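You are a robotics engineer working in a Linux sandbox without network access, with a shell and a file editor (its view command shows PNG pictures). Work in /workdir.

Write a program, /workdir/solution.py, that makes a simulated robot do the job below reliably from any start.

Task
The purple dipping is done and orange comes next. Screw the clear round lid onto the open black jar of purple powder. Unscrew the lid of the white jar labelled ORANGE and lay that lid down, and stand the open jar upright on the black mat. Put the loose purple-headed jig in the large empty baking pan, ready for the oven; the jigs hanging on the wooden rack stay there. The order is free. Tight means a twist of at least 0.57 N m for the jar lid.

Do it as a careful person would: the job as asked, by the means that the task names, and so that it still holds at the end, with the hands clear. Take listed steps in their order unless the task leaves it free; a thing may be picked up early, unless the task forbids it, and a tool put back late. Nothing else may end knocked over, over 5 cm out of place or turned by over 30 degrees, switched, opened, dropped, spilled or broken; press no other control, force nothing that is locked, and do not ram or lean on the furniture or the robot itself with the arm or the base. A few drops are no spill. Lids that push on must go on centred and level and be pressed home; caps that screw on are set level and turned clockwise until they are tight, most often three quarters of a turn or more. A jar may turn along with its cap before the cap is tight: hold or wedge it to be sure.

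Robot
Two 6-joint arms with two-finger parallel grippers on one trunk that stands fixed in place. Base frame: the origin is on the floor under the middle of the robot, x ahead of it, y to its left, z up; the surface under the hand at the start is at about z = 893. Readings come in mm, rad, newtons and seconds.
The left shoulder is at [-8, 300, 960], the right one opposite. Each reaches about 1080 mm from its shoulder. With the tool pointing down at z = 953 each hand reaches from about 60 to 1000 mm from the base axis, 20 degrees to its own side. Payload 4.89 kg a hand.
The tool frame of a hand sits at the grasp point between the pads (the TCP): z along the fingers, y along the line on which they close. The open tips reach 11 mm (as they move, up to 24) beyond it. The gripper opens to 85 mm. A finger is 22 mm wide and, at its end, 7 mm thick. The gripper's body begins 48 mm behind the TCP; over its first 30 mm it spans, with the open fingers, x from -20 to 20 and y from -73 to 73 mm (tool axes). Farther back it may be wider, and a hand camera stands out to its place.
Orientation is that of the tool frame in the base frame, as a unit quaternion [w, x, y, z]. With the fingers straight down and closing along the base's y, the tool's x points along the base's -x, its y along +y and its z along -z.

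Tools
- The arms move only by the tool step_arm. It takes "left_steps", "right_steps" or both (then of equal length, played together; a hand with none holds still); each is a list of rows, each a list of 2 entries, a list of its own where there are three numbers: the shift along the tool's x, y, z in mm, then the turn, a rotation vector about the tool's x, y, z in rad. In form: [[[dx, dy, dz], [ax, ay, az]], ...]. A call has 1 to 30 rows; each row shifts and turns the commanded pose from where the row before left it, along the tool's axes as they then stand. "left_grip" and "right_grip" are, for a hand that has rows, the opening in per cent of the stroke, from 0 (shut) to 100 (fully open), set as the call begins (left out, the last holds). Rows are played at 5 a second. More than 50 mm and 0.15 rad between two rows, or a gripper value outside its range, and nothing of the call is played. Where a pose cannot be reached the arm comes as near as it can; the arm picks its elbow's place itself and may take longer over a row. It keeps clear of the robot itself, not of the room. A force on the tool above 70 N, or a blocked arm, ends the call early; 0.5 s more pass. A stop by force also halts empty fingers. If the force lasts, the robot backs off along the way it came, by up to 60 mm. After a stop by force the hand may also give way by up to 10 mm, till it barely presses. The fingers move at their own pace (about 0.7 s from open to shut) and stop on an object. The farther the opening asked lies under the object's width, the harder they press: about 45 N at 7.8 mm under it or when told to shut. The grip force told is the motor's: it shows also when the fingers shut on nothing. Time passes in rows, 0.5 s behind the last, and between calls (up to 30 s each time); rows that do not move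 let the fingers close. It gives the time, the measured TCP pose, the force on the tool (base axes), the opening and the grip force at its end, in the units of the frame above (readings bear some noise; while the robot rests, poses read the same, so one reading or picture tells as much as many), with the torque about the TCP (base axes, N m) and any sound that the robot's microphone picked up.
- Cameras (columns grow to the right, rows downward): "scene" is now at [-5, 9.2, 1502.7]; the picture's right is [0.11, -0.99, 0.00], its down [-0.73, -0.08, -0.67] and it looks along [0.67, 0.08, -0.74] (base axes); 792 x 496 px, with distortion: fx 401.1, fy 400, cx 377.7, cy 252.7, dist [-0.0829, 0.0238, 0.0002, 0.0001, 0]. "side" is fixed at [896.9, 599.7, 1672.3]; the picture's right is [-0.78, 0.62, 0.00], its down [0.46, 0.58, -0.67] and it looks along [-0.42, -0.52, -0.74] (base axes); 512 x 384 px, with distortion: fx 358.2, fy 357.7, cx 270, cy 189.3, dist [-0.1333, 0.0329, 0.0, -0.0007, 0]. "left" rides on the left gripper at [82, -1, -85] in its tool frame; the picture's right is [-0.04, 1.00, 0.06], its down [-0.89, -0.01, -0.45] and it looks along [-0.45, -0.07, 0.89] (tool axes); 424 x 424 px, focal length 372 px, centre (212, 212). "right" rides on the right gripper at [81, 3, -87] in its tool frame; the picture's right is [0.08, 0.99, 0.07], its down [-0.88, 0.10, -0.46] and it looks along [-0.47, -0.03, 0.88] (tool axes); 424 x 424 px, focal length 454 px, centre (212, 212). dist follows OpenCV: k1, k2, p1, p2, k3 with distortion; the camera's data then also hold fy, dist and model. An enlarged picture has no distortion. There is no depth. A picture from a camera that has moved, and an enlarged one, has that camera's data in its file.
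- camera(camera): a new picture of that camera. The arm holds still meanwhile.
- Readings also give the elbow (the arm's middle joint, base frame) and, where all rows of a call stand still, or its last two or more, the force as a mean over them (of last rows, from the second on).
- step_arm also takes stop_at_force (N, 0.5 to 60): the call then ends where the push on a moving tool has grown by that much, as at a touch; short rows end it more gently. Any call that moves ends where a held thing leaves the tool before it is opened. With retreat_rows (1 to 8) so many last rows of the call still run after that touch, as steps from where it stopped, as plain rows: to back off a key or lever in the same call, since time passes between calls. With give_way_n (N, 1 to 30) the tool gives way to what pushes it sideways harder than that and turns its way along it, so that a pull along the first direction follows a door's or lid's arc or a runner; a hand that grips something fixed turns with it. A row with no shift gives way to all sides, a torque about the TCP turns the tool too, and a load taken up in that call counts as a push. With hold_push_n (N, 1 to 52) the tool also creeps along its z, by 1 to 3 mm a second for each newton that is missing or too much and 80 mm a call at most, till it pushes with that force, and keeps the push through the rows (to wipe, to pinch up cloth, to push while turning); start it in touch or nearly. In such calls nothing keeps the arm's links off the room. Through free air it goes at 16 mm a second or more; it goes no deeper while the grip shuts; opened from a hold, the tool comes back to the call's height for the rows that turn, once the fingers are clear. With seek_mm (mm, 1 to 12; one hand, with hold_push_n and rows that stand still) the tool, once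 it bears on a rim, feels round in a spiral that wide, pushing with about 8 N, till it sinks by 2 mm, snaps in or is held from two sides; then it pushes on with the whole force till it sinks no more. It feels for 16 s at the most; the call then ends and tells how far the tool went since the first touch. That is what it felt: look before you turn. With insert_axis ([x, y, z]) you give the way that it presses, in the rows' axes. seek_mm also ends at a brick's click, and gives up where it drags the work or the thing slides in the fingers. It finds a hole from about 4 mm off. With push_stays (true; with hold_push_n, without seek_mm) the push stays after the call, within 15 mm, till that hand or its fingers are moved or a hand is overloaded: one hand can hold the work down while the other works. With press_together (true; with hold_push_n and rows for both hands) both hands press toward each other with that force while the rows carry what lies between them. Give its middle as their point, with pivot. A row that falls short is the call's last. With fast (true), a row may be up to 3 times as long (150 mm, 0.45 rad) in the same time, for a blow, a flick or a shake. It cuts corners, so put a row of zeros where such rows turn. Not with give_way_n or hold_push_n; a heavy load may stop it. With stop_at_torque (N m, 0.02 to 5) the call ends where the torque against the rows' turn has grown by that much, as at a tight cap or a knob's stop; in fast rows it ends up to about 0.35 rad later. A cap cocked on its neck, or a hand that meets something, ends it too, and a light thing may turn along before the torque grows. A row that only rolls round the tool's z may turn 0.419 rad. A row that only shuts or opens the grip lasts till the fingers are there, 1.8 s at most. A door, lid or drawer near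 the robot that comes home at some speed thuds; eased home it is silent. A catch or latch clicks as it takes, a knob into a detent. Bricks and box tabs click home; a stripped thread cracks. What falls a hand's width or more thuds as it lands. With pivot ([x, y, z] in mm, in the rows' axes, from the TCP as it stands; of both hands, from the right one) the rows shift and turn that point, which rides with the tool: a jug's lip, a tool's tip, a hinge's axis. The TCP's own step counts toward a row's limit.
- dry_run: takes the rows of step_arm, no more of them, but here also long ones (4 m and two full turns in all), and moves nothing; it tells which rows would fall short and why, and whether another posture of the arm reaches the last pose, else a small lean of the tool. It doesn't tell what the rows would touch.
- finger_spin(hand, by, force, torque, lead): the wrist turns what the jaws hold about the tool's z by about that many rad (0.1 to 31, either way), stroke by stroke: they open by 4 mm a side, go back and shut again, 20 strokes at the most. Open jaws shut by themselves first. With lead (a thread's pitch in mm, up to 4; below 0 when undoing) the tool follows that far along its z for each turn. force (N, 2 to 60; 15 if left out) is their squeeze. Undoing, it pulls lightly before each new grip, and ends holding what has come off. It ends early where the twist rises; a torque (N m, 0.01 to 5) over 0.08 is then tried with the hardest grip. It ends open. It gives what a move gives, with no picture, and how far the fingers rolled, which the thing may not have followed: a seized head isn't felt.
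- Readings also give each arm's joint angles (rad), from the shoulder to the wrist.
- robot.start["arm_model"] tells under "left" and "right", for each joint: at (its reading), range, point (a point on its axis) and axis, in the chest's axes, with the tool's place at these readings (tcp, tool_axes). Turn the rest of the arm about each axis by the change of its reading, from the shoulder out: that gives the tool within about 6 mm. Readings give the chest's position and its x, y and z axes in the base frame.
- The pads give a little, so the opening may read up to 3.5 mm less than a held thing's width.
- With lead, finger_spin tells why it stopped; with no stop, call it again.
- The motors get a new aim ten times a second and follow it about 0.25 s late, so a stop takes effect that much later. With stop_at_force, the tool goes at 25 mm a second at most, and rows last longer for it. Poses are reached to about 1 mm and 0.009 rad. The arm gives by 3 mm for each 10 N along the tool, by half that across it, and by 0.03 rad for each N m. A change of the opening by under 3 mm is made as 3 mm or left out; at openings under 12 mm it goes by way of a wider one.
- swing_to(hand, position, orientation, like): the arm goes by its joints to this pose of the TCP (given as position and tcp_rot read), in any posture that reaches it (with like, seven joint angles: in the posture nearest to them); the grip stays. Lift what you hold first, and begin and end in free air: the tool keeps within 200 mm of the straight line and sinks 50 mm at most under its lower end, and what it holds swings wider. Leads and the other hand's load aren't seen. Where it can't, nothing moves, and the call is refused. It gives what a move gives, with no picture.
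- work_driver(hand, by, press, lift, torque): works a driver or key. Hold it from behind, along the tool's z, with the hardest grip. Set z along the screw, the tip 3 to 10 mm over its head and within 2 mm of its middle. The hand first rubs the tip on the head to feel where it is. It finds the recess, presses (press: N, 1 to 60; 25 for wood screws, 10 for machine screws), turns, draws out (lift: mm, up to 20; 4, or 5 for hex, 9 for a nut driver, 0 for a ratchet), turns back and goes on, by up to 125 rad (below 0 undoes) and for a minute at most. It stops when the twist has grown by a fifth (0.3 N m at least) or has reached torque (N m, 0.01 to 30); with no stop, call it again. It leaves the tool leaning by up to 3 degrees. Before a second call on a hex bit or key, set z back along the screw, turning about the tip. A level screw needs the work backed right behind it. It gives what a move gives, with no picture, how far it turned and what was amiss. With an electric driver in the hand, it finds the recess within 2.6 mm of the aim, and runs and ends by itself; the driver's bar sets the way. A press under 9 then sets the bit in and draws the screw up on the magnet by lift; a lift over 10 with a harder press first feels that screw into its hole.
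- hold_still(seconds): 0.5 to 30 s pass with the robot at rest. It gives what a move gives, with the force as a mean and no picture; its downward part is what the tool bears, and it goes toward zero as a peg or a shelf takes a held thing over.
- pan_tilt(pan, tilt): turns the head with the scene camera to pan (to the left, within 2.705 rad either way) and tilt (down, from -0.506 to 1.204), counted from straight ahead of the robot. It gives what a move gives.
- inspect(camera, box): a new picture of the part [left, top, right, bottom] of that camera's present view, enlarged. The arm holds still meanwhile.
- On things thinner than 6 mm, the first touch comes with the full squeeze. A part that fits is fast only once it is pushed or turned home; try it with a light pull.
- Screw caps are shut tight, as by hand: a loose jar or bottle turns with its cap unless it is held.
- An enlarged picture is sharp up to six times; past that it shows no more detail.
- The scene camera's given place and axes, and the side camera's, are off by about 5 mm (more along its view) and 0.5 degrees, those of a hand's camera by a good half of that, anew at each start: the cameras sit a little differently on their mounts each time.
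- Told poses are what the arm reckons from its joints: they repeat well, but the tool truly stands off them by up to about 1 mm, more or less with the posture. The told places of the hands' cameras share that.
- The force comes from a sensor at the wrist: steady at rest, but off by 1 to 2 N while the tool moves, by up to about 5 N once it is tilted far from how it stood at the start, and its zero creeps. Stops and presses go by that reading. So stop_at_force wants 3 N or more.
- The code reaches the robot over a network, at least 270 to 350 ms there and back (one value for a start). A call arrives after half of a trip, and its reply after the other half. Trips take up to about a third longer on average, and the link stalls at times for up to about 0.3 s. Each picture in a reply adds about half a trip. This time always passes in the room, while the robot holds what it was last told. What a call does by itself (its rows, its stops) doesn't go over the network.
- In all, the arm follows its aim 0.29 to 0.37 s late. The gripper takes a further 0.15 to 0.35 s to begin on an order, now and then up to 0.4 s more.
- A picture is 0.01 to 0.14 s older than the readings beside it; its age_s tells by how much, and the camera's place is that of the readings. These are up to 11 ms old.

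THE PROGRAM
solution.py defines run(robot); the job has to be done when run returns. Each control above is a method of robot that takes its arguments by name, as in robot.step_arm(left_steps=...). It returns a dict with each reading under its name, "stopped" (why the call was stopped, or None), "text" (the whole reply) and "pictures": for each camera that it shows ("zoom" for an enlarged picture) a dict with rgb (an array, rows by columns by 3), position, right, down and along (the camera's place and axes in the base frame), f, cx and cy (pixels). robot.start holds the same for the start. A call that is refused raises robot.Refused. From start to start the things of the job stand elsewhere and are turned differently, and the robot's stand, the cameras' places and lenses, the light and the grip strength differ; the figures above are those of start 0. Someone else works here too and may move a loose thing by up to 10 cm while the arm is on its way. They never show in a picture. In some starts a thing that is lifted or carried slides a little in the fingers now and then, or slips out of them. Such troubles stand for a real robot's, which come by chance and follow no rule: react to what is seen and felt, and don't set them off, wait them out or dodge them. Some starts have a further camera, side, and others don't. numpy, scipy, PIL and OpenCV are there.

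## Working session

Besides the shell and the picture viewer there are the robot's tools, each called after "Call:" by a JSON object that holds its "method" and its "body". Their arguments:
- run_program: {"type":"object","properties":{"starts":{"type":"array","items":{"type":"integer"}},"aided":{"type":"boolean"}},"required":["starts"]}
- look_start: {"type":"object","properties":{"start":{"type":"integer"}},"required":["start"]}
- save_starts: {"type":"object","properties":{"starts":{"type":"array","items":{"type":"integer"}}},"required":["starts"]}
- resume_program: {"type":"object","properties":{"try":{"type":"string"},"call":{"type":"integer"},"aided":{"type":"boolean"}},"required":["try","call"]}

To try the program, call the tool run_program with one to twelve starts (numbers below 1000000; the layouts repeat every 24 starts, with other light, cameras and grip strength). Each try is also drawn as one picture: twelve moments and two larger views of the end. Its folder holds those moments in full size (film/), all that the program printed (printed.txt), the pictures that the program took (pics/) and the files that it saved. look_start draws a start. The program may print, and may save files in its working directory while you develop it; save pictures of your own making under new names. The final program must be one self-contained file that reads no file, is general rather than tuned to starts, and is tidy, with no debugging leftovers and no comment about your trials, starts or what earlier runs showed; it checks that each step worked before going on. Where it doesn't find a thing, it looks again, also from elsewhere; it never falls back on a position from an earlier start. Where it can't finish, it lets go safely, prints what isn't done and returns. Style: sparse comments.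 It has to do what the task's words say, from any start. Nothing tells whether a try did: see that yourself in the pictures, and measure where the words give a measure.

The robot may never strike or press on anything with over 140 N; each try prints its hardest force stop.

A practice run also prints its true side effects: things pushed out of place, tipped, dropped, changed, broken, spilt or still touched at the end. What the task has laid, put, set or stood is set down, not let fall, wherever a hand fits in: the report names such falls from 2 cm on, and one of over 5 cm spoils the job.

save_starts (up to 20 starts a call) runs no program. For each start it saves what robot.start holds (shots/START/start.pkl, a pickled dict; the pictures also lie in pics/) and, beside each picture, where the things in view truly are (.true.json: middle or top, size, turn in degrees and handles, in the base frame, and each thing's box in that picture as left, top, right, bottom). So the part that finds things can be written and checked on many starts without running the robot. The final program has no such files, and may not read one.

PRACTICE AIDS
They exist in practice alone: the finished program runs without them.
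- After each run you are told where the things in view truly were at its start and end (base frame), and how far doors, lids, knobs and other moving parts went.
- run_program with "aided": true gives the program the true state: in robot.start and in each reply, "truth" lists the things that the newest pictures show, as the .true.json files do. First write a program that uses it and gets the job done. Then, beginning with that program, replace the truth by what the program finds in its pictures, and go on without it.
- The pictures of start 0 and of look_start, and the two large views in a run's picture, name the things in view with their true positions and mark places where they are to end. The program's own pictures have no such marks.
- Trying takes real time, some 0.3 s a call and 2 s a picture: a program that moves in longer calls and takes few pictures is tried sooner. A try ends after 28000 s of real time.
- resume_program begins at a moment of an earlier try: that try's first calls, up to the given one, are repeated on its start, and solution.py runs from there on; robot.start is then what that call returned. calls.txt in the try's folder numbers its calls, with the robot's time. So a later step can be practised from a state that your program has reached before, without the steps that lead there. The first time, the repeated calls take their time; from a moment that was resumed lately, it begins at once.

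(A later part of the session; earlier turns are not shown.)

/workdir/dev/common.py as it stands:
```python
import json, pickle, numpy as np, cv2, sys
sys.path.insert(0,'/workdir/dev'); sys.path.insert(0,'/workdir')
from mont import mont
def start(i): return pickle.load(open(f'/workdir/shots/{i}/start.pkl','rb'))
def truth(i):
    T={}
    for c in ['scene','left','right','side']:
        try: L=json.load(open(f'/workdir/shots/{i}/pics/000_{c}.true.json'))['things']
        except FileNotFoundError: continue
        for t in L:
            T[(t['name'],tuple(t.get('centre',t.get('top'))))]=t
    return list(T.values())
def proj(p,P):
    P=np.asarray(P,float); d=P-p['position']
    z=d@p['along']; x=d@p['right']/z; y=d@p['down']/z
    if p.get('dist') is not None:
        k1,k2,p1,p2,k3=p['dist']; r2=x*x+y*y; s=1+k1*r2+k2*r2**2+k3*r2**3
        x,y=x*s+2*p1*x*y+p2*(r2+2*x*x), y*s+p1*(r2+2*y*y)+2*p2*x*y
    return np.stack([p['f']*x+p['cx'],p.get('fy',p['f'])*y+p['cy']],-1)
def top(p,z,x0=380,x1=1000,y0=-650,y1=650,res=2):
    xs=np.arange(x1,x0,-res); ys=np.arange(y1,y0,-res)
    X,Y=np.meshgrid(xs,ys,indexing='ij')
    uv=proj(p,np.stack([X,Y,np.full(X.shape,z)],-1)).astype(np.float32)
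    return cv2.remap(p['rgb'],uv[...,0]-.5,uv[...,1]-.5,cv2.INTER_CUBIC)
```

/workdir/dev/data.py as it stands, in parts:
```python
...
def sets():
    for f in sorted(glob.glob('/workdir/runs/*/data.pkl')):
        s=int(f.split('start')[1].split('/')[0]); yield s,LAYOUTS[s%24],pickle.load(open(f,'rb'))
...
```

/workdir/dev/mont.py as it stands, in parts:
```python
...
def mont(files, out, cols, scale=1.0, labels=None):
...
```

```bash
cd /workdir && cat src/2_vision.py && cat dev/data.py && cat dev/base.py && cat dev/kin.py && cat dev/e6.py
```

```text
# Finding things

def bench_height(pics, lowest, highest):
    """The level on which the pictures agree best."""
    def agreement(z):
        views = []
        for pic in pics:
            plan = Plan(pic, [640, 0, z], (260, 520), 2.5)
            slope = np.hypot(*np.gradient(plan.light(2.5)))
            slope = slope / (slope + 0.05)
            views.append((blur(slope, 1.5) - blur(slope, 6), plan.seen))
        total = 0.0
        for i, (a, seen_a) in enumerate(views):
            for b, seen_b in views[:i]:
                both = seen_a & seen_b
                total += (a * b)[both].sum() / (np.linalg.norm(a[both]) * np.linalg.norm(b[both]) + 20)
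        return total

    rough = max(np.arange(lowest, highest, 8.0), key=agreement)
    return max(rough + np.arange(-6.0, 7.0, 2.0), key=agreement)


def outline_scores(plan, field, outline, directions):
    """How well an outline (complex offsets) centred on each cell matches the edge field."""
    rows, cols = (np.round(part / plan.cell).astype(int) for part in (outline.real, outline.imag))
    half = max(np.abs(rows).max(), np.abs(cols).max())
    kernel = np.zeros((2 * half + 1,) * 2, complex)
    np.add.at(kernel, (rows + half, cols + half), directions / len(outline))
    return sum(cv2.filter2D(part(field).astype(np.float32), -1, part(kernel).astype(np.float32),
                            borderType=cv2.BORDER_CONSTANT) for part in (np.real, np.imag))


def rect_outline(a, b, angle):
    t = np.linspace(-0.9, 0.9, 80)
    points = np.r_[a + 1j * b * t, -a + 1j * b * t, a * t + 1j * b, a * t - 1j * b]
    return points * np.exp(1j * angle), np.repeat([1, -1, 1j, -1j], len(t)) * np.exp(1j * angle)


def fit_rect(plan, field, power, halves, angles):
    """The rectangle that best follows a field of outward normals raised to `power`."""
    soft = blur(field.real, 1.3) + 1j * blur(field.imag, 1.3)
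    guesses = []
    for angle in angles:
        for a, b in halves:
            outline, normals = rect_outline(a, b, angle)
            scores = outline_scores(plan, soft, outline, normals ** power)
            peak = np.unravel_index(scores.argmax(), scores.shape)
            guesses.append((scores[peak], *plan.place(peak)[:2], a, b, 100 * angle))

    def misfit(v, image):
        outline, normals = rect_outline(v[2], v[3], v[4] / 100)
        points = np.c_[v[0] + outline.real, v[1] + outline.imag, np.zeros(len(outline))]
        values = plan.read(image.real, points) + 1j * plan.read(image.imag, points)
        return -(values * np.conj(normals ** power)).real.mean()

    fits = [optimize.minimize(misfit, guess[1:], args=(soft,), method="Nelder-Mead", options={
        "initial_simplex": guess[1:] + np.r_[np.zeros((1, 5)), 4 * np.eye(5)], "xatol": 0.2})
        for guess in sorted(guesses)[-4:]]
    v = min(fits, key=lambda fit: fit.fun).x
    return Rect(at_height(v, plan.centre[2]), v[2:4], v[4] / 100, -misfit(v, field))


def find_mat(pic, z):
    plan = Plan(pic, [660, -30, z], (350, 520), 3.0)
    gx, gy = np.gradient(plan.light(2.0), plan.cell)
    field = (gx + 1j * gy) / (np.hypot(gx, gy) + 0.015) * plan.seen
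    halves = [(a, a * ratio) for a in np.arange(146, 196, 6) for ratio in (1.2, 1.24, 1.28, 1.32, 1.36)]
    mat = fit_rect(plan, field, 1, halves, np.arange(-15, 16, 2.5) * DEG)
    return mat if mat.score > 0.35 else None


def find_pan(pic, around, half):
    plan = Plan(pic, around, half, 2.5)
    halves = [(a, a * ratio) for a in np.arange(116, 158, 6) for ratio in (0.66, 0.7, 0.74)]
    pan = fit_rect(plan, plan.edges(2.0, 0.03), 2, halves, np.arange(0, 180, 4) * DEG)
    return pan if pan.score > 0.45 else None


def find_discs(plan, radii, least):
    field = plan.edges(0.9 * plan.cell, 0.012)
    ring = np.exp(1j * np.linspace(0, 2 * np.pi, 360, endpoint=False))
    scores = np.stack([outline_scores(plan, field, r * ring, ring ** 2) for r in radii])
    best = scores.max(0)
    peaks = np.argwhere((best == ndimage.maximum_filter(best, int(24 / plan.cell))) & (best > least))
    discs = [Disc(plan.place(i), radii[scores[:, i[0], i[1]].argmax()], best[tuple(i)]) for i in peaks]
    return sorted(discs, key=lambda disc: -disc.score)


def fit_far_edge(pic, disc):
    """Refines a disc on the side away from the camera, where no wall confuses its outline."""
    angles = bearing(disc.centre - pic["position"]) + np.linspace(-100, 100, 101) * DEG
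    rays = np.c_[np.cos(angles), np.sin(angles), np.zeros(len(angles))]
    offsets = np.arange(-80, 81) * 0.1
    rgb, seen = colours_at(pic, disc.centre + rays[:, None] * (disc.radius + offsets)[:, None])
    slope = ndimage.gaussian_filter(np.sqrt(rgb), (0.7, 3, 0), order=(0, 1, 0), mode="nearest")
    strength = np.sqrt(np.linalg.norm(slope, axis=-1)) * seen
    basis = np.c_[rays[:, :2], np.ones(len(rays))]
    trials = np.mgrid[-3.6:3.7:0.3, -3.6:3.7:0.3, -2.1:2.8:0.3].reshape(3, -1).T
    columns = np.clip(np.round(trials @ basis.T * 10).astype(int) + 80, 0, 160)
    shift = trials[strength[np.arange(len(rays)), columns].sum(1).argmax()]
    near = np.abs(offsets - (basis @ shift)[:, None]) < 0.9
    edge = offsets[(strength * near).argmax(1)]
    for _ in range(8):
        weight = (strength * near).max(1) / (1 + ((edge - basis @ shift) / 0.25) ** 2)
        shift = np.linalg.lstsq(basis * weight[:, None], edge * weight, rcond=None)[0]
    share = np.mean(np.abs(edge - basis @ shift) < 0.4)
    return Disc(disc.centre + at_height(shift, 0), disc.radius + shift[2], share)


import sys,glob; sys.path.insert(0,'/workdir/dev')
from common import start,truth,mont,pickle,np,cv2
from layouts import LAYOUTS
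import types
def load():
    m=types.ModuleType('S'); sys.modules['S']=m
    src=''.join(open(f).read() for f in sorted(glob.glob('/workdir/src/[0-9]*.py')))
    open('/tmp/S.py','w').write(src)
    exec(compile(src,'/tmp/S.py','exec'),m.__dict__); return m
S=load()
def sets():
    for f in sorted(glob.glob('/workdir/runs/*/data.pkl')):
        s=int(f.split('start')[1].split('/')[0]); yield s,LAYOUTS[s%24],pickle.load(open(f,'rb'))
def img(plan,a=None):
    a=plan.rgb if a is None else a
    if a.ndim==2: a=np.dstack([a]*3)
    return np.clip(a,0,255).astype(np.uint8)[...,::-1].copy()
def flip(a): return a[::-1,::-1].copy()
def px(plan,p):
    i=(np.asarray(p)-plan.centre)@plan.axes/plan.cell+plan.middle; return (int(round(i[1])),int(round(i[0])))
np.set_printoptions(precision=2,suppress=True,linewidth=170)
import numpy as np, cv2, pickle
from scipy.spatial.transform import Rotation as Rot
def quat_to_mat(q): return Rot.from_quat([q[1],q[2],q[3],q[0]]).as_matrix()
def mat_to_quat(R):
    x,y,z,w=Rot.from_matrix(R).as_quat(); return [float(w),float(x),float(y),float(z)]
def rz(a): return Rot.from_rotvec([0,0,a]).as_matrix()
def ry(a): return Rot.from_rotvec([0,a,0]).as_matrix()
DOWN=np.diag([-1.,1.,-1.])
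def down(yaw=0.,lean=0.): return rz(yaw)@DOWN@ry(lean)
def sideways(az,dip):
    z=np.array([np.cos(az)*np.cos(dip),np.sin(az)*np.cos(dip),-np.sin(dip)])
    x=np.array([np.cos(az)*np.sin(dip),np.sin(az)*np.sin(dip),np.cos(dip)])
    return np.stack([x,np.cross(z,x),z],1)
class Bot:
    def __init__(s,robot):
        s.r=robot; s.last=robot.start
    def pose(s,h): return np.array(s.last[h+'_position'],float),quat_to_mat(s.last[h+'_tcp_rot'])
    def rows(s,h,way,step=45,turn=.14):
        p,R=s.pose(h); out=[]
        for q,Q in way:
            q=p if q is None else np.array(q,float); Q=R if Q is None else Q
            rv=Rot.from_matrix(R.T@Q).as_rotvec()
            n=max(1,int(np.ceil(max(np.linalg.norm(q-p)/step,np.linalg.norm(rv)/turn))))
            for k in range(n):
                out.append([(R.T@(q-p)/n).tolist(),(rv/n).tolist()]); R=R@Rot.from_rotvec(rv/n).as_matrix()
            p=q
        return out
    def step(s,h,rows,grip=None,**kw):
        for k in range(0,len(rows),30):
            a={h+'_steps':rows[k:k+30]}
            if grip is not None: a[h+'_grip']=float(np.clip(grip/.85,0,100))
            s.last=s.r.step_arm(**a,**kw)
            if s.last['stopped']: print('STOP',s.last['stopped']); break
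        return s.last
    def go(s,h,p=None,R=None,grip=None,step=45,**kw): return s.step(h,s.rows(h,[(p,R)],step),grip,**kw)
    def grip(s,h,g): return s.step(h,[[[0,0,0],[0,0,0]]],g)
    def show(s,h,tag=''):
        l=s.last; print(tag,'t',l['time'],h,l[h+'_position'],l[h+'_tcp_rot'],'F',l[h+'_ft_force'],'T',l[h+'_torque'],'gap',l[h+'_finger_gap'],l[h+'_finger_force'],'q',l[h+'_joint angles'])
def proj(p,P):
    P=np.asarray(P,float); d=P-p['position']
    z=d@p['along']; x=d@p['right']/z; y=d@p['down']/z
    if p.get('dist') is not None:
        k1,k2,p1,p2,k3=p['dist']; r2=x*x+y*y; s=1+k1*r2+k2*r2**2+k3*r2**3
        x,y=x*s+2*p1*x*y+p2*(r2+2*x*x), y*s+p1*(r2+2*y*y)+2*p2*x*y
    return np.stack([p['f']*x+p['cx'],p.get('fy',p['f'])*y+p['cy']],-1)
def zoom(robot,cam,pic,P,half):
    u,v=proj(pic,P); H,W=pic['rgb'].shape[:2]
    u=np.clip(u,half,W-half); v=np.clip(v,half,H-half)
    return robot.inspect(camera=cam,box=[int(u-half),int(v-half),int(u+half),int(v+half)])
def things(r,name): return [t for t in r['truth'] if t['name']==name]
def tell(robot,cam='scene',names=('powder paint jar','jar lid')):
    r=robot.camera(camera=cam)
    for t in r['truth']:
        if t['name'] in names: print('   truth',t['name'],t['centre'],t.get('yaw'),t.get('tilt'),t.get('foot_top_z'),{k:v for k,v in t.items() if k not in('name','centre','yaw','tilt','foot_top_z','size','box')})
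    return r
def extra(r):
    for l in r['text'].split('\n'):
        if not l.startswith(('left_','right_','time','chest','head','left joints','right joints')): print('   >>',l)
def reach(w): return 11+np.sqrt(57.15**2-(w/2-5.3)**2)-43.4
Z=[[0,0,0],[0,0,0]]
def extra(r):
    for l in r['text'].split('\n'):
        if not l.startswith(('left_','right_','time','chest','head','left joints','right joints','hardest','stops so','stopped')): print('   >>',l)
def mk(b):
    def sh(tag,h='right'):
        l=b.last; p,R=b.pose(h); print(tag,'t',l['time'],p,'yaw %.1f'%np.degrees(np.arctan2(-R[1,0],-R[0,0])),'F',l[h+'_ft_force'],'Tz',l[h+'_torque'][2],'gap',l[h+'_finger_gap'],l[h+'_finger_force'],'Tl',l['left_torque'][2]); extra(l)
    return sh
rad=np.radians
def tell(robot,cam='scene',names=('powder paint jar','jar lid'),near=None):
    r=robot.camera(camera=cam)
    print('   truth',[(t['name'][:3],t['centre'],t.get('yaw'),t.get('tilt')) for t in r['truth'] if t['name'] in names and (near is None or np.hypot(*(np.array(t['centre'][:2])-near[:2]))<60)])
    return r
import numpy as np
from scipy.spatial.transform import Rotation as Rot
def about(axis,a):
    x,y,z=axis; K=np.array([[0,-z,y],[z,0,-x],[-y,x,0.]])
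    return np.eye(3)+np.sin(a)*K+(1-np.cos(a))*K@K
class Chain:
    def __init__(s,start,h):
        m=start['arm_model'][h]; A=np.array(start['chest axes']).T; c=np.array(start['chest position'])
        s.at=np.array(m['at']); s.range=np.array(m['range']); s.point=np.array(m['point'])@A.T+c; s.axis=np.array(m['axis'])@A.T
        s.tcp=A@m['tcp']+c; s.R=A@np.array(m['tool_axes']).T
    def fk(s,q):
        R=np.eye(3); t=np.zeros(3); P=[];A=[]
        for p,a,d in zip(s.point,s.axis,np.array(q)-s.at):
            P.append(R@p+t); A.append(R@a)
            Q=about(a,d); t=t+R@(p-Q@p); R=R@Q
        return R@s.tcp+t,R@s.R,np.array(P),np.array(A)
    def ik(s,p,R,q):
        q=np.array(q,float)
        for _ in range(60):
            t,Q,P,A=s.fk(q)
            e=np.r_[(p-t)/300,Rot.from_matrix(R@Q.T).as_rotvec()]
            if np.abs(e).max()<1e-3: return q
            J=np.c_[np.cross(A,t-P)/300,A].T
            d=J.T@np.linalg.solve(J@J.T+1e-3*np.eye(6),e)
            q=np.clip(q+d*min(1,.3/np.abs(d).max()),s.range[:,0],s.range[:,1])
        return None
def overhead(robot,pic,c,z,hx,hy):
    P=np.array([[c[0]+a*hx,c[1]+d*hy,z+e] for a in(-1,1) for d in(-1,1) for e in (0,80)])
    uv=proj(pic,P); H,W=pic['rgb'].shape[:2]
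    lo=np.clip(uv.min(0),0,[W,H]); hi=np.clip(uv.max(0),0,[W,H])
    return robot.inspect(camera='scene',box=[int(lo[0]),int(lo[1]),int(hi[0]),int(hi[1])])
def run(robot):
    b=Bot(robot); D={'start':robot.start}
    T=robot.start['truth']; mat=[t for t in T if t['name']=='black bench mat'][0]; z0=mat['top'][2]
    pr,Rr=b.pose('right'); camt=Rr.T@(robot.start['pictures']['right']['position']-pr)
    b.go('right',[330,-430,max(pr[2],z0+280)],down(0)); b.go('left',[330,480,max(b.pose('left')[0][2],z0+280)],down(0))
    b.last=robot.pan_tilt(pan=0.03,tilt=float(np.arctan2(1500-z0,620)))
    D['scene']=r=robot.camera(camera='scene'); pic=r['pictures']['scene']; T=r['truth']
    m=np.array(mat['top'])
    D['mat']=overhead(robot,pic,m,z0,200,260); D['rightside']=overhead(robot,pic,m+[10,-280,0],z0,190,190); D['pan']=overhead(robot,pic,m+[-60,420,0],z0,240,300)
    L=min(LAYOUTS.values(),key=lambda l:np.linalg.norm(m-l['mat'])); white,lid,black,jig=[L[k] for k in ('white','lid','black','jig')]
    def view(name,t,yaws):
        for y in yaws:
            R=down(rad(y)); c=np.array(t)
            p=c+R@(np.array([85,0,-200])-camt)
            cur=b.pose('right')
            way=[(p,R)]
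            b.step('right',b.rows('right',way)); extra(b.last)
            r=robot.camera(camera='right'); r['pose']=b.pose('right'); D.setdefault(name,[]).append(r)
    view('lid',lid,(-45,130)); view('black',black,(130,-45)); view('white',white,(-45,130)); view('jig',jig,(20,-50))
    pickle.dump(D,open('data.pkl','wb'))
```

```bash
cd /workdir && cat dev/layouts.py | head -40; cat dev/mont.py; cat dev/common.py; cat dev/e5.py; python3 - <<'E'
import sys; sys.path.insert(0,'dev')
from data import *
ims=[]
for s,L,D in sets():
    if s in (96,100,104):
        for k in ('mat','rightside','pan'):
            p=D[k]['pictures']['zoom']; print(k,p['rgb'].shape,p['f'])
            ims.append(cv2.resize(p['rgb'][...,::-1],(640,480)))
mont(ims,'view/a.png',3,1)
E
```

```text
LAYOUTS={0: {'mat': [616.0, -109.0, 895.0], 'matyaw': 178.0, 'scale': 1.0, 'white': [591.0, -389.0, 966.0], 'black': [523.0, -172.0, 965.0], 'lid': [505.0, -41.0, 907.0], 'jig': [704.0, -356.0, 898.0], 'pan': [562.0, 284.0, 909.0], 'panyaw': 6.0, 'pansize': [286.0, 201.0, 16.0]}, 1: {'mat': [639.0, -126.0, 878.0], 'matyaw': 176.0, 'scale': 0.994, 'white': [602.0, -439.0, 947.0], 'black': [500.0, -221.0, 947.0], 'lid': [532.0, -55.0, 889.0], 'jig': [718.0, -376.0, 880.0], 'pan': [591.0, 262.0, 891.0], 'panyaw': -96.0, 'pansize': [284.0, 200.0, 16.0]}, 2: {'mat': [716.0, -21.0, 952.0], 'matyaw': 179.0, 'scale': 0.973, 'white': [685.0, -306.0, 1020.0], 'black': [579.0, -95.0, 1020.0], 'lid': [607.0, 43.0, 963.0], 'jig': [798.0, -263.0, 954.0], 'pan': [608.0, 405.0, 967.0], 'panyaw': 74.0, 'pansize': [278.0, 195.0, 17.0]}, 3: {'mat': [653.0, -145.0, 882.0], 'matyaw': 174.0, 'scale': 1.009, 'white': [642.0, -427.0, 952.0], 'black': [500.0, -148.0, 952.0], 'lid': [545.0, -70.0, 893.0], 'jig': [725.0, -400.0,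 884.0], 'pan': [637.0, 216.0, 895.0], 'panyaw': -3.0, 'pansize': [288.0, 203.0, 16.0]}, 4: {'mat': [667.0, 28.0, 1008.0], 'matyaw': -175.0, 'scale': 1.003, 'white': [697.0, -279.0, 1078.0], 'black': [620.0, 225.0, 1078.0], 'lid': [548.0, 81.0, 1019.0], 'jig': [778.0, -210.0, 1010.0], 'pan': [570.0, 392.0, 1023.0], 'panyaw': 14.0, 'pansize': [286.0, 201.0, 18.0]}, 5: {'mat': [622.0, -27.0, 988.0], 'matyaw': -177.0, 'scale': 1.021, 'white': [630.0, -320.0, 1059.0], 'black': [542.0, -119.0, 1059.0], 'lid': [503.0, 32.0, 999.0], 'jig': [733.0, -269.0, 990.0], 'pan': [532.0, 380.0, 1003.0], 'panyaw': 86.0, 'pansize': [292.0, 205.0, 18.0]}, 6: {'mat': [652.0, 37.0, 756.0], 'matyaw': -174.0, 'scale': 0.872, 'white': [698.0, -222.0, 817.0], 'black': [598.0, 161.0, 816.0], 'lid': [548.0, 81.0, 766.0], 'jig': [760.0, -167.0, 757.0], 'pan': [538.0, 401.0, 767.0], 'panyaw': -83.0, 'pansize': [249.0, 175.0, 14.0]}, 7: {'mat': [658.0, 7.0, 843.0], 'matyaw': -178.0, 'scale': 0.881, 'white': [671.0, -267.0, 905.0], 'black': [551.0, -56.0, 905.0], 'lid': [556.0, 59.0, 853.0], 'jig': [753.0, -203.0, 844.0], 'pan': [551.0, 407.0, 856.0], 'panyaw': 150.0, 'pansize': [252.0, 177.0, 15.0]}, 8: {'mat': [679.0, 37.0, 823.0], 'matyaw': -176.0, 'scale': 0.912, 'white': [692.0, -252.0, 887.0], 'black': [599.0, 175.0, 887.0], 'lid': [572.0, 87.0, 833.0], 'jig': [783.0, -179.0, 825.0], 'pan': [594.0, 411.0, 835.0], 'panyaw': 76.0, 'pansize': [260.0, 183.0, 15.0]}, 9: {'mat': [685.0, -11.0, 851.0], 'matyaw': -180.0, 'scale': 0.976, 'white': [671.0, -320.0, 919.0], 'black': [631.0, -65.0, 919.0], 'lid': [575.0, 50.0, 862.0], 'jig': [782.0, -251.0, 853.0], 'pan': [613.0, 407.0, 863.0], 'panyaw': 73.0, 'pansize': [279.0, 196.0, 15.0]}, 10: {'mat': [644.0, -75.0, 858.0], 'matyaw': 173.0, 'scale': 0.991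, 'white': [624.0, -348.0, 928.0], 'black': [654.0, 97.0, 927.0], 'lid': [540.0, 1.0, 870.0], 'jig': [712.0, -327.0, 861.0], 'pan': [600.0, 370.0, 871.0], 'panyaw': -110.0, 'pansize': [283.0, 199.0, 16.0]}, 11: {'mat': [679.0, -102.0, 784.0], 'matyaw': 177.0, 'scale': 0.884, 'white': [654.0, -370.0, 847.0], 'black': [605.0, -150.0, 846.0], 'lid': [582.0, -41.0, 795.0], 'jig': [754.0, -322.0, 786.0], 'pan': [617.0, 273.0, 796.0], 'panyaw': 84.0, 'pansize': [253.0, 178.0, 14.0]}, 12: {'mat': [619.0, 28.0, 813.0], 'matyaw': -174.0, 'scale': 0.909, 'white': [641.0, -226.0, 877.0], 'black': [508.0, -27.0, 879.0], 'lid': [511.0, 76.0, 823.0], 'jig': [728.0, -183.0, 814.0], 'pan': [504.0, 394.0, 825.0], 'panyaw': -164.0, 'pansize': [259.0, 183.0, 15.0]}, 13: {'mat': [677.0, 14.0, 891.0], 'matyaw': -174.0, 'scale': 0.912, 'white': [719.0, -268.0, 955.0], 'black': [609.0, -56.0, 954.0], 'lid': [569.0, 60.0, 901.0], 'jig': [789.0, -196.0, 892.0], 'pan': [572.0, 394.0, 904.0], 'panyaw': 99.0, 'pansize': [260.0, 183.0, 16.0]}, 14: {'mat': [663.0, -93.0, 801.0], 'matyaw': 177.0, 'scale': 0.912, 'white': [659.0, -359.0, 865.0], 'black': [546.0, -139.0, 864.0], 'lid': [563.0, -30.0, 811.0], 'jig': [739.0, -320.0, 802.0], 'pan': [640.0, 246.0, 813.0], 'panyaw': 174.0, 'pansize': [261.0, 183.0, 15.0]}, 15: {'mat': [695.0, -72.0, 952.0], 'matyaw': 175.0, 'scale': 0.988, 'white': [689.0, -366.0, 1021.0], 'black': [670.0, 54.0, 1021.0], 'lid': [588.0, -1.0, 963.0], 'jig': [772.0, -318.0, 954.0], 'pan': [670.0, 350.0, 966.0], 'panyaw': 93.0, 'pansize': [282.0, 198.0, 17.0]}, 16: {'mat': [619.0, -97.0, 882.0], 'matyaw': 178.0, 'scale': 1.0, 'white': [634.0, -375.0, 952.0], 'black': [476.0, -168.0, 952.0], 'lid': [508.0, -30.0, 894.0], 'jig': [708.0, -344.0, 885.0], 'pan': [541.0, 300.0, 895.0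], 'panyaw': -8.0, 'pansize': [285.0, 201.0, 16.0]}, 17: {'mat': [641.0, 14.0, 828.0], 'matyaw': -176.0, 'scale': 0.921, 'white': [645.0, -276.0, 892.0], 'black': [518.0, -59.0, 892.0], 'lid': [532.0, 64.0, 838.0], 'jig': [747.0, -206.0, 829.0], 'pan': [538.0, 372.0, 840.0], 'panyaw': 99.0, 'pansize': [263.0, 185.0, 15.0]}, 18: {'mat': [694.0, -7.0, 814.0], 'matyaw': -180.0, 'scale': 0.905, 'white': [708.0, -287.0, 877.0], 'black': [557.0, -25.0, 877.0], 'lid': [591.0, 51.0, 824.0], 'jig': [782.0, -228.0, 815.0], 'pan': [622.0, 364.0, 826.0], 'panyaw': -89.0, 'pansize': [259.0, 182.0, 15.0]}, 19: {'mat': [644.0, 4.0, 875.0], 'matyaw': -174.0, 'scale': 0.979, 'white': [688.0, -276.0, 943.0], 'black': [588.0, 166.0, 943.0], 'lid': [528.0, 54.0, 886.0], 'jig': [763.0, -225.0, 877.0], 'pan': [532.0, 370.0, 888.0], 'panyaw': 172.0, 'pansize': [280.0, 197.0, 16.0]}, 20: {'mat': [661.0, -26.0, 1025.0], 'matyaw': 178.0, 'scale': 1.021, 'white': [642.0, -353.0, 1096.0], 'black': [519.0, -113.0, 1096.0], 'lid': [548.0, 42.0, 1036.0], 'jig': [744.0, -281.0, 1027.0], 'pan': [612.0, 488.0, 1040.0], 'panyaw': 174.0, 'pansize': [291.0, 205.0, 18.0]}, 21: {'mat': [660.0, -80.0, 991.0], 'matyaw': 178.0, 'scale': 0.991, 'white': [631.0, -381.0, 1060.0], 'black': [510.0, -154.0, 1060.0], 'lid': [550.0, -13.0, 1002.0], 'jig': [740.0, -328.0, 993.0], 'pan': [552.0, 347.0, 1006.0], 'panyaw': 79.0, 'pansize': [283.0, 199.0, 18.0]}, 22: {'mat': [685.0, 19.0, 857.0], 'matyaw': -178.0, 'scale': 0.878, 'white': [683.0, -250.0, 919.0], 'black': [630.0, -51.0, 918.0], 'lid': [584.0, 71.0, 867.0], 'jig': [779.0, -190.0, 858.0], 'pan': [635.0, 383.0, 870.0], 'panyaw': 88.0, 'pansize': [251.0, 176.0, 16.0]}, 23: {'mat': [637.0, -123.0, 882.0], 'matyaw': 173.0, 'scale': 1.009, 'white': [579.0, -415.0, 953.0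], 'black': [483.0, -176.0, 952.0], 'lid': [531.0, -46.0, 894.0], 'jig': [705.0, -380.0, 885.0], 'pan': [590.0, 319.0, 895.0], 'panyaw': -56.0, 'pansize': [288.0, 203.0, 16.0]}}
import sys, cv2, numpy as np
def mont(files, out, cols, scale=1.0, labels=None):
    ims=[cv2.imread(f) if isinstance(f,str) else f for f in files]
    h=max(i.shape[0] for i in ims); w=max(i.shape[1] for i in ims)
    rows=(len(ims)+cols-1)//cols
    M=np.zeros((rows*h,cols*w,3),np.uint8)
    for k,i in enumerate(ims):
        i=i.copy()
        lab=labels[k] if labels else (files[k].replace('/pics','')[-28:] if isinstance(files[k],str) else str(k))
        cv2.putText(i,lab,(4,14),0,0.45,(0,255,255),1)
        M[k//cols*h:k//cols*h+i.shape[0],k%cols*w:k%cols*w+i.shape[1]]=i
    if scale!=1: M=cv2.resize(M,None,fx=scale,fy=scale,interpolation=cv2.INTER_AREA if scale<1 else cv2.INTER_CUBIC)
    cv2.imwrite(out,M)
if __name__=='__main__':
    mont(sys.argv[4:],sys.argv[1],int(sys.argv[2]),float(sys.argv[3]))
import json, pickle, numpy as np, cv2, sys
sys.path.insert(0,'/workdir/dev'); sys.path.insert(0,'/workdir')
from mont import mont
def start(i): return pickle.load(open(f'/workdir/shots/{i}/start.pkl','rb'))
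def truth(i):
    T={}
    for c in ['scene','left','right','side']:
        try: L=json.load(open(f'/workdir/shots/{i}/pics/000_{c}.true.json'))['things']
        except FileNotFoundError: continue
        for t in L:
            T[(t['name'],tuple(t.get('centre',t.get('top'))))]=t
    return list(T.values())
def proj(p,P):
    P=np.asarray(P,float); d=P-p['position']
    z=d@p['along']; x=d@p['right']/z; y=d@p['down']/z
    if p.get('dist') is not None:
        k1,k2,p1,p2,k3=p['dist']; r2=x*x+y*y; s=1+k1*r2+k2*r2**2+k3*r2**3
        x,y=x*s+2*p1*x*y+p2*(r2+2*x*x), y*s+p1*(r2+2*y*y)+2*p2*x*y
    return np.stack([p['f']*x+p['cx'],p.get('fy',p['f'])*y+p['cy']],-1)
def top(p,z,x0=380,x1=1000,y0=-650,y1=650,res=2):
    xs=np.arange(x1,x0,-res); ys=np.arange(y1,y0,-res)
    X,Y=np.meshgrid(xs,ys,indexing='ij')
    uv=proj(p,np.stack([X,Y,np.full(X.shape,z)],-1)).astype(np.float32)
    return cv2.remap(p['rgb'],uv[...,0]-.5,uv[...,1]-.5,cv2.INTER_CUBIC)
def run(robot):
    b=Bot(robot); sh=mk(b)
    def inch(n,a,tag,lim=9):
        out=[]
        for k in range(n):
            b.step('right',[[[0,0,0],[0,0,rad(a)]],Z,Z]); extra(b.last); p,R=b.pose('right'); out.append((round(np.degrees(np.arctan2(-R[1,0],-R[0,0])).item(),1),b.last['right_torque'][2]))
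            if abs(out[-1][1])>lim: break
        print(tag,out); tell(robot,'left',near=J)
    b.go('left',[540,250,1100],down(rad(60)))
    b.go('right',[591,-389,1050],down(rad(60)),grip=85)
    b.go('right',[591,-389,954+reach(66)-3]); b.grip('right',0); sh('grip')
    J=np.array([600,10,895.])
    b.go('right',[591,-389,1070]); sh('lifted'); b.go('right',[600,10,1070]); b.go('right',[600,10,980]); b.go('right',[600,10,965],step=1.5,stop_at_force=5); sh('down')
    b.grip('right',78); b.go('right',[600,10,956.5+reach(66)+1.5],down(rad(60)))
    az=rad(-100); R=sideways(az,rad(25)); d=np.array([np.cos(az),np.sin(az),0]); g=J+[0,0,34]-d*7
    b.go('left',g-d*90+[0,0,80],R); b.go('left',g-d*60+[0,0,10]); b.go('left',g,step=15); sh('left',h='left')
    b.grip('left',0); sh('left grip',h='left'); b.grip('right',0); sh('grip')
    p=tell(robot,near=J)['pictures']['scene']
    inch(12,-1,'undo')
    inch(16,1,'do',.8)
    inch(10,-1,'undo')
    inch(16,1,'do',.8)
    b.grip('right',78); b.last=robot.hold_still(seconds=3); tell(robot,'left',near=J); b.grip('right',0)
    inch(10,-1,'undo')
    b.go('right',None,down(rad(100)))
    b.last=robot.finger_spin(hand='right',by=1.2,force=20,torque=0.8,lead=3); sh('spin'); print(b.last['stopped']); tell(robot,'left',near=J)
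    b.go('right',None,down(rad(50))); b.grip('right',0)
    inch(8,-1,'undo')
    for k in range(7):
        b.go('right',b.pose('right')[0]+[0,0,.5],down(rad(110))); sh('turn')
        b.step('right',[[[0,0,-2],[0,0,0]],Z,Z]); sh('  pull'); tell(robot,'left',near=J)
        b.step('right',[[[0,0,2],[0,0,0]]])
        b.grip('right',76);  b.go('right',None,down(rad(50))); b.grip('right',0)
    b.step('right',[[[0,0,-5],[0,0,0]]]*8,stop_at_force=10); sh('off'); tell(robot,'left',near=J)
    zoom(robot,'scene',p,[600,30,980],60)
mat (498, 792, 3) 958.1
rightside (498, 792, 3) 1246.0
pan (498, 792, 3) 915.1
mat (498, 792, 3) 1168.8
rightside (498, 792, 3) 1382.7
pan (498, 792, 3) 859.2
mat (498, 792, 3) 1014.0
rightside (498, 792, 3) 1196.9
pan (498, 792, 3) 795.5
```

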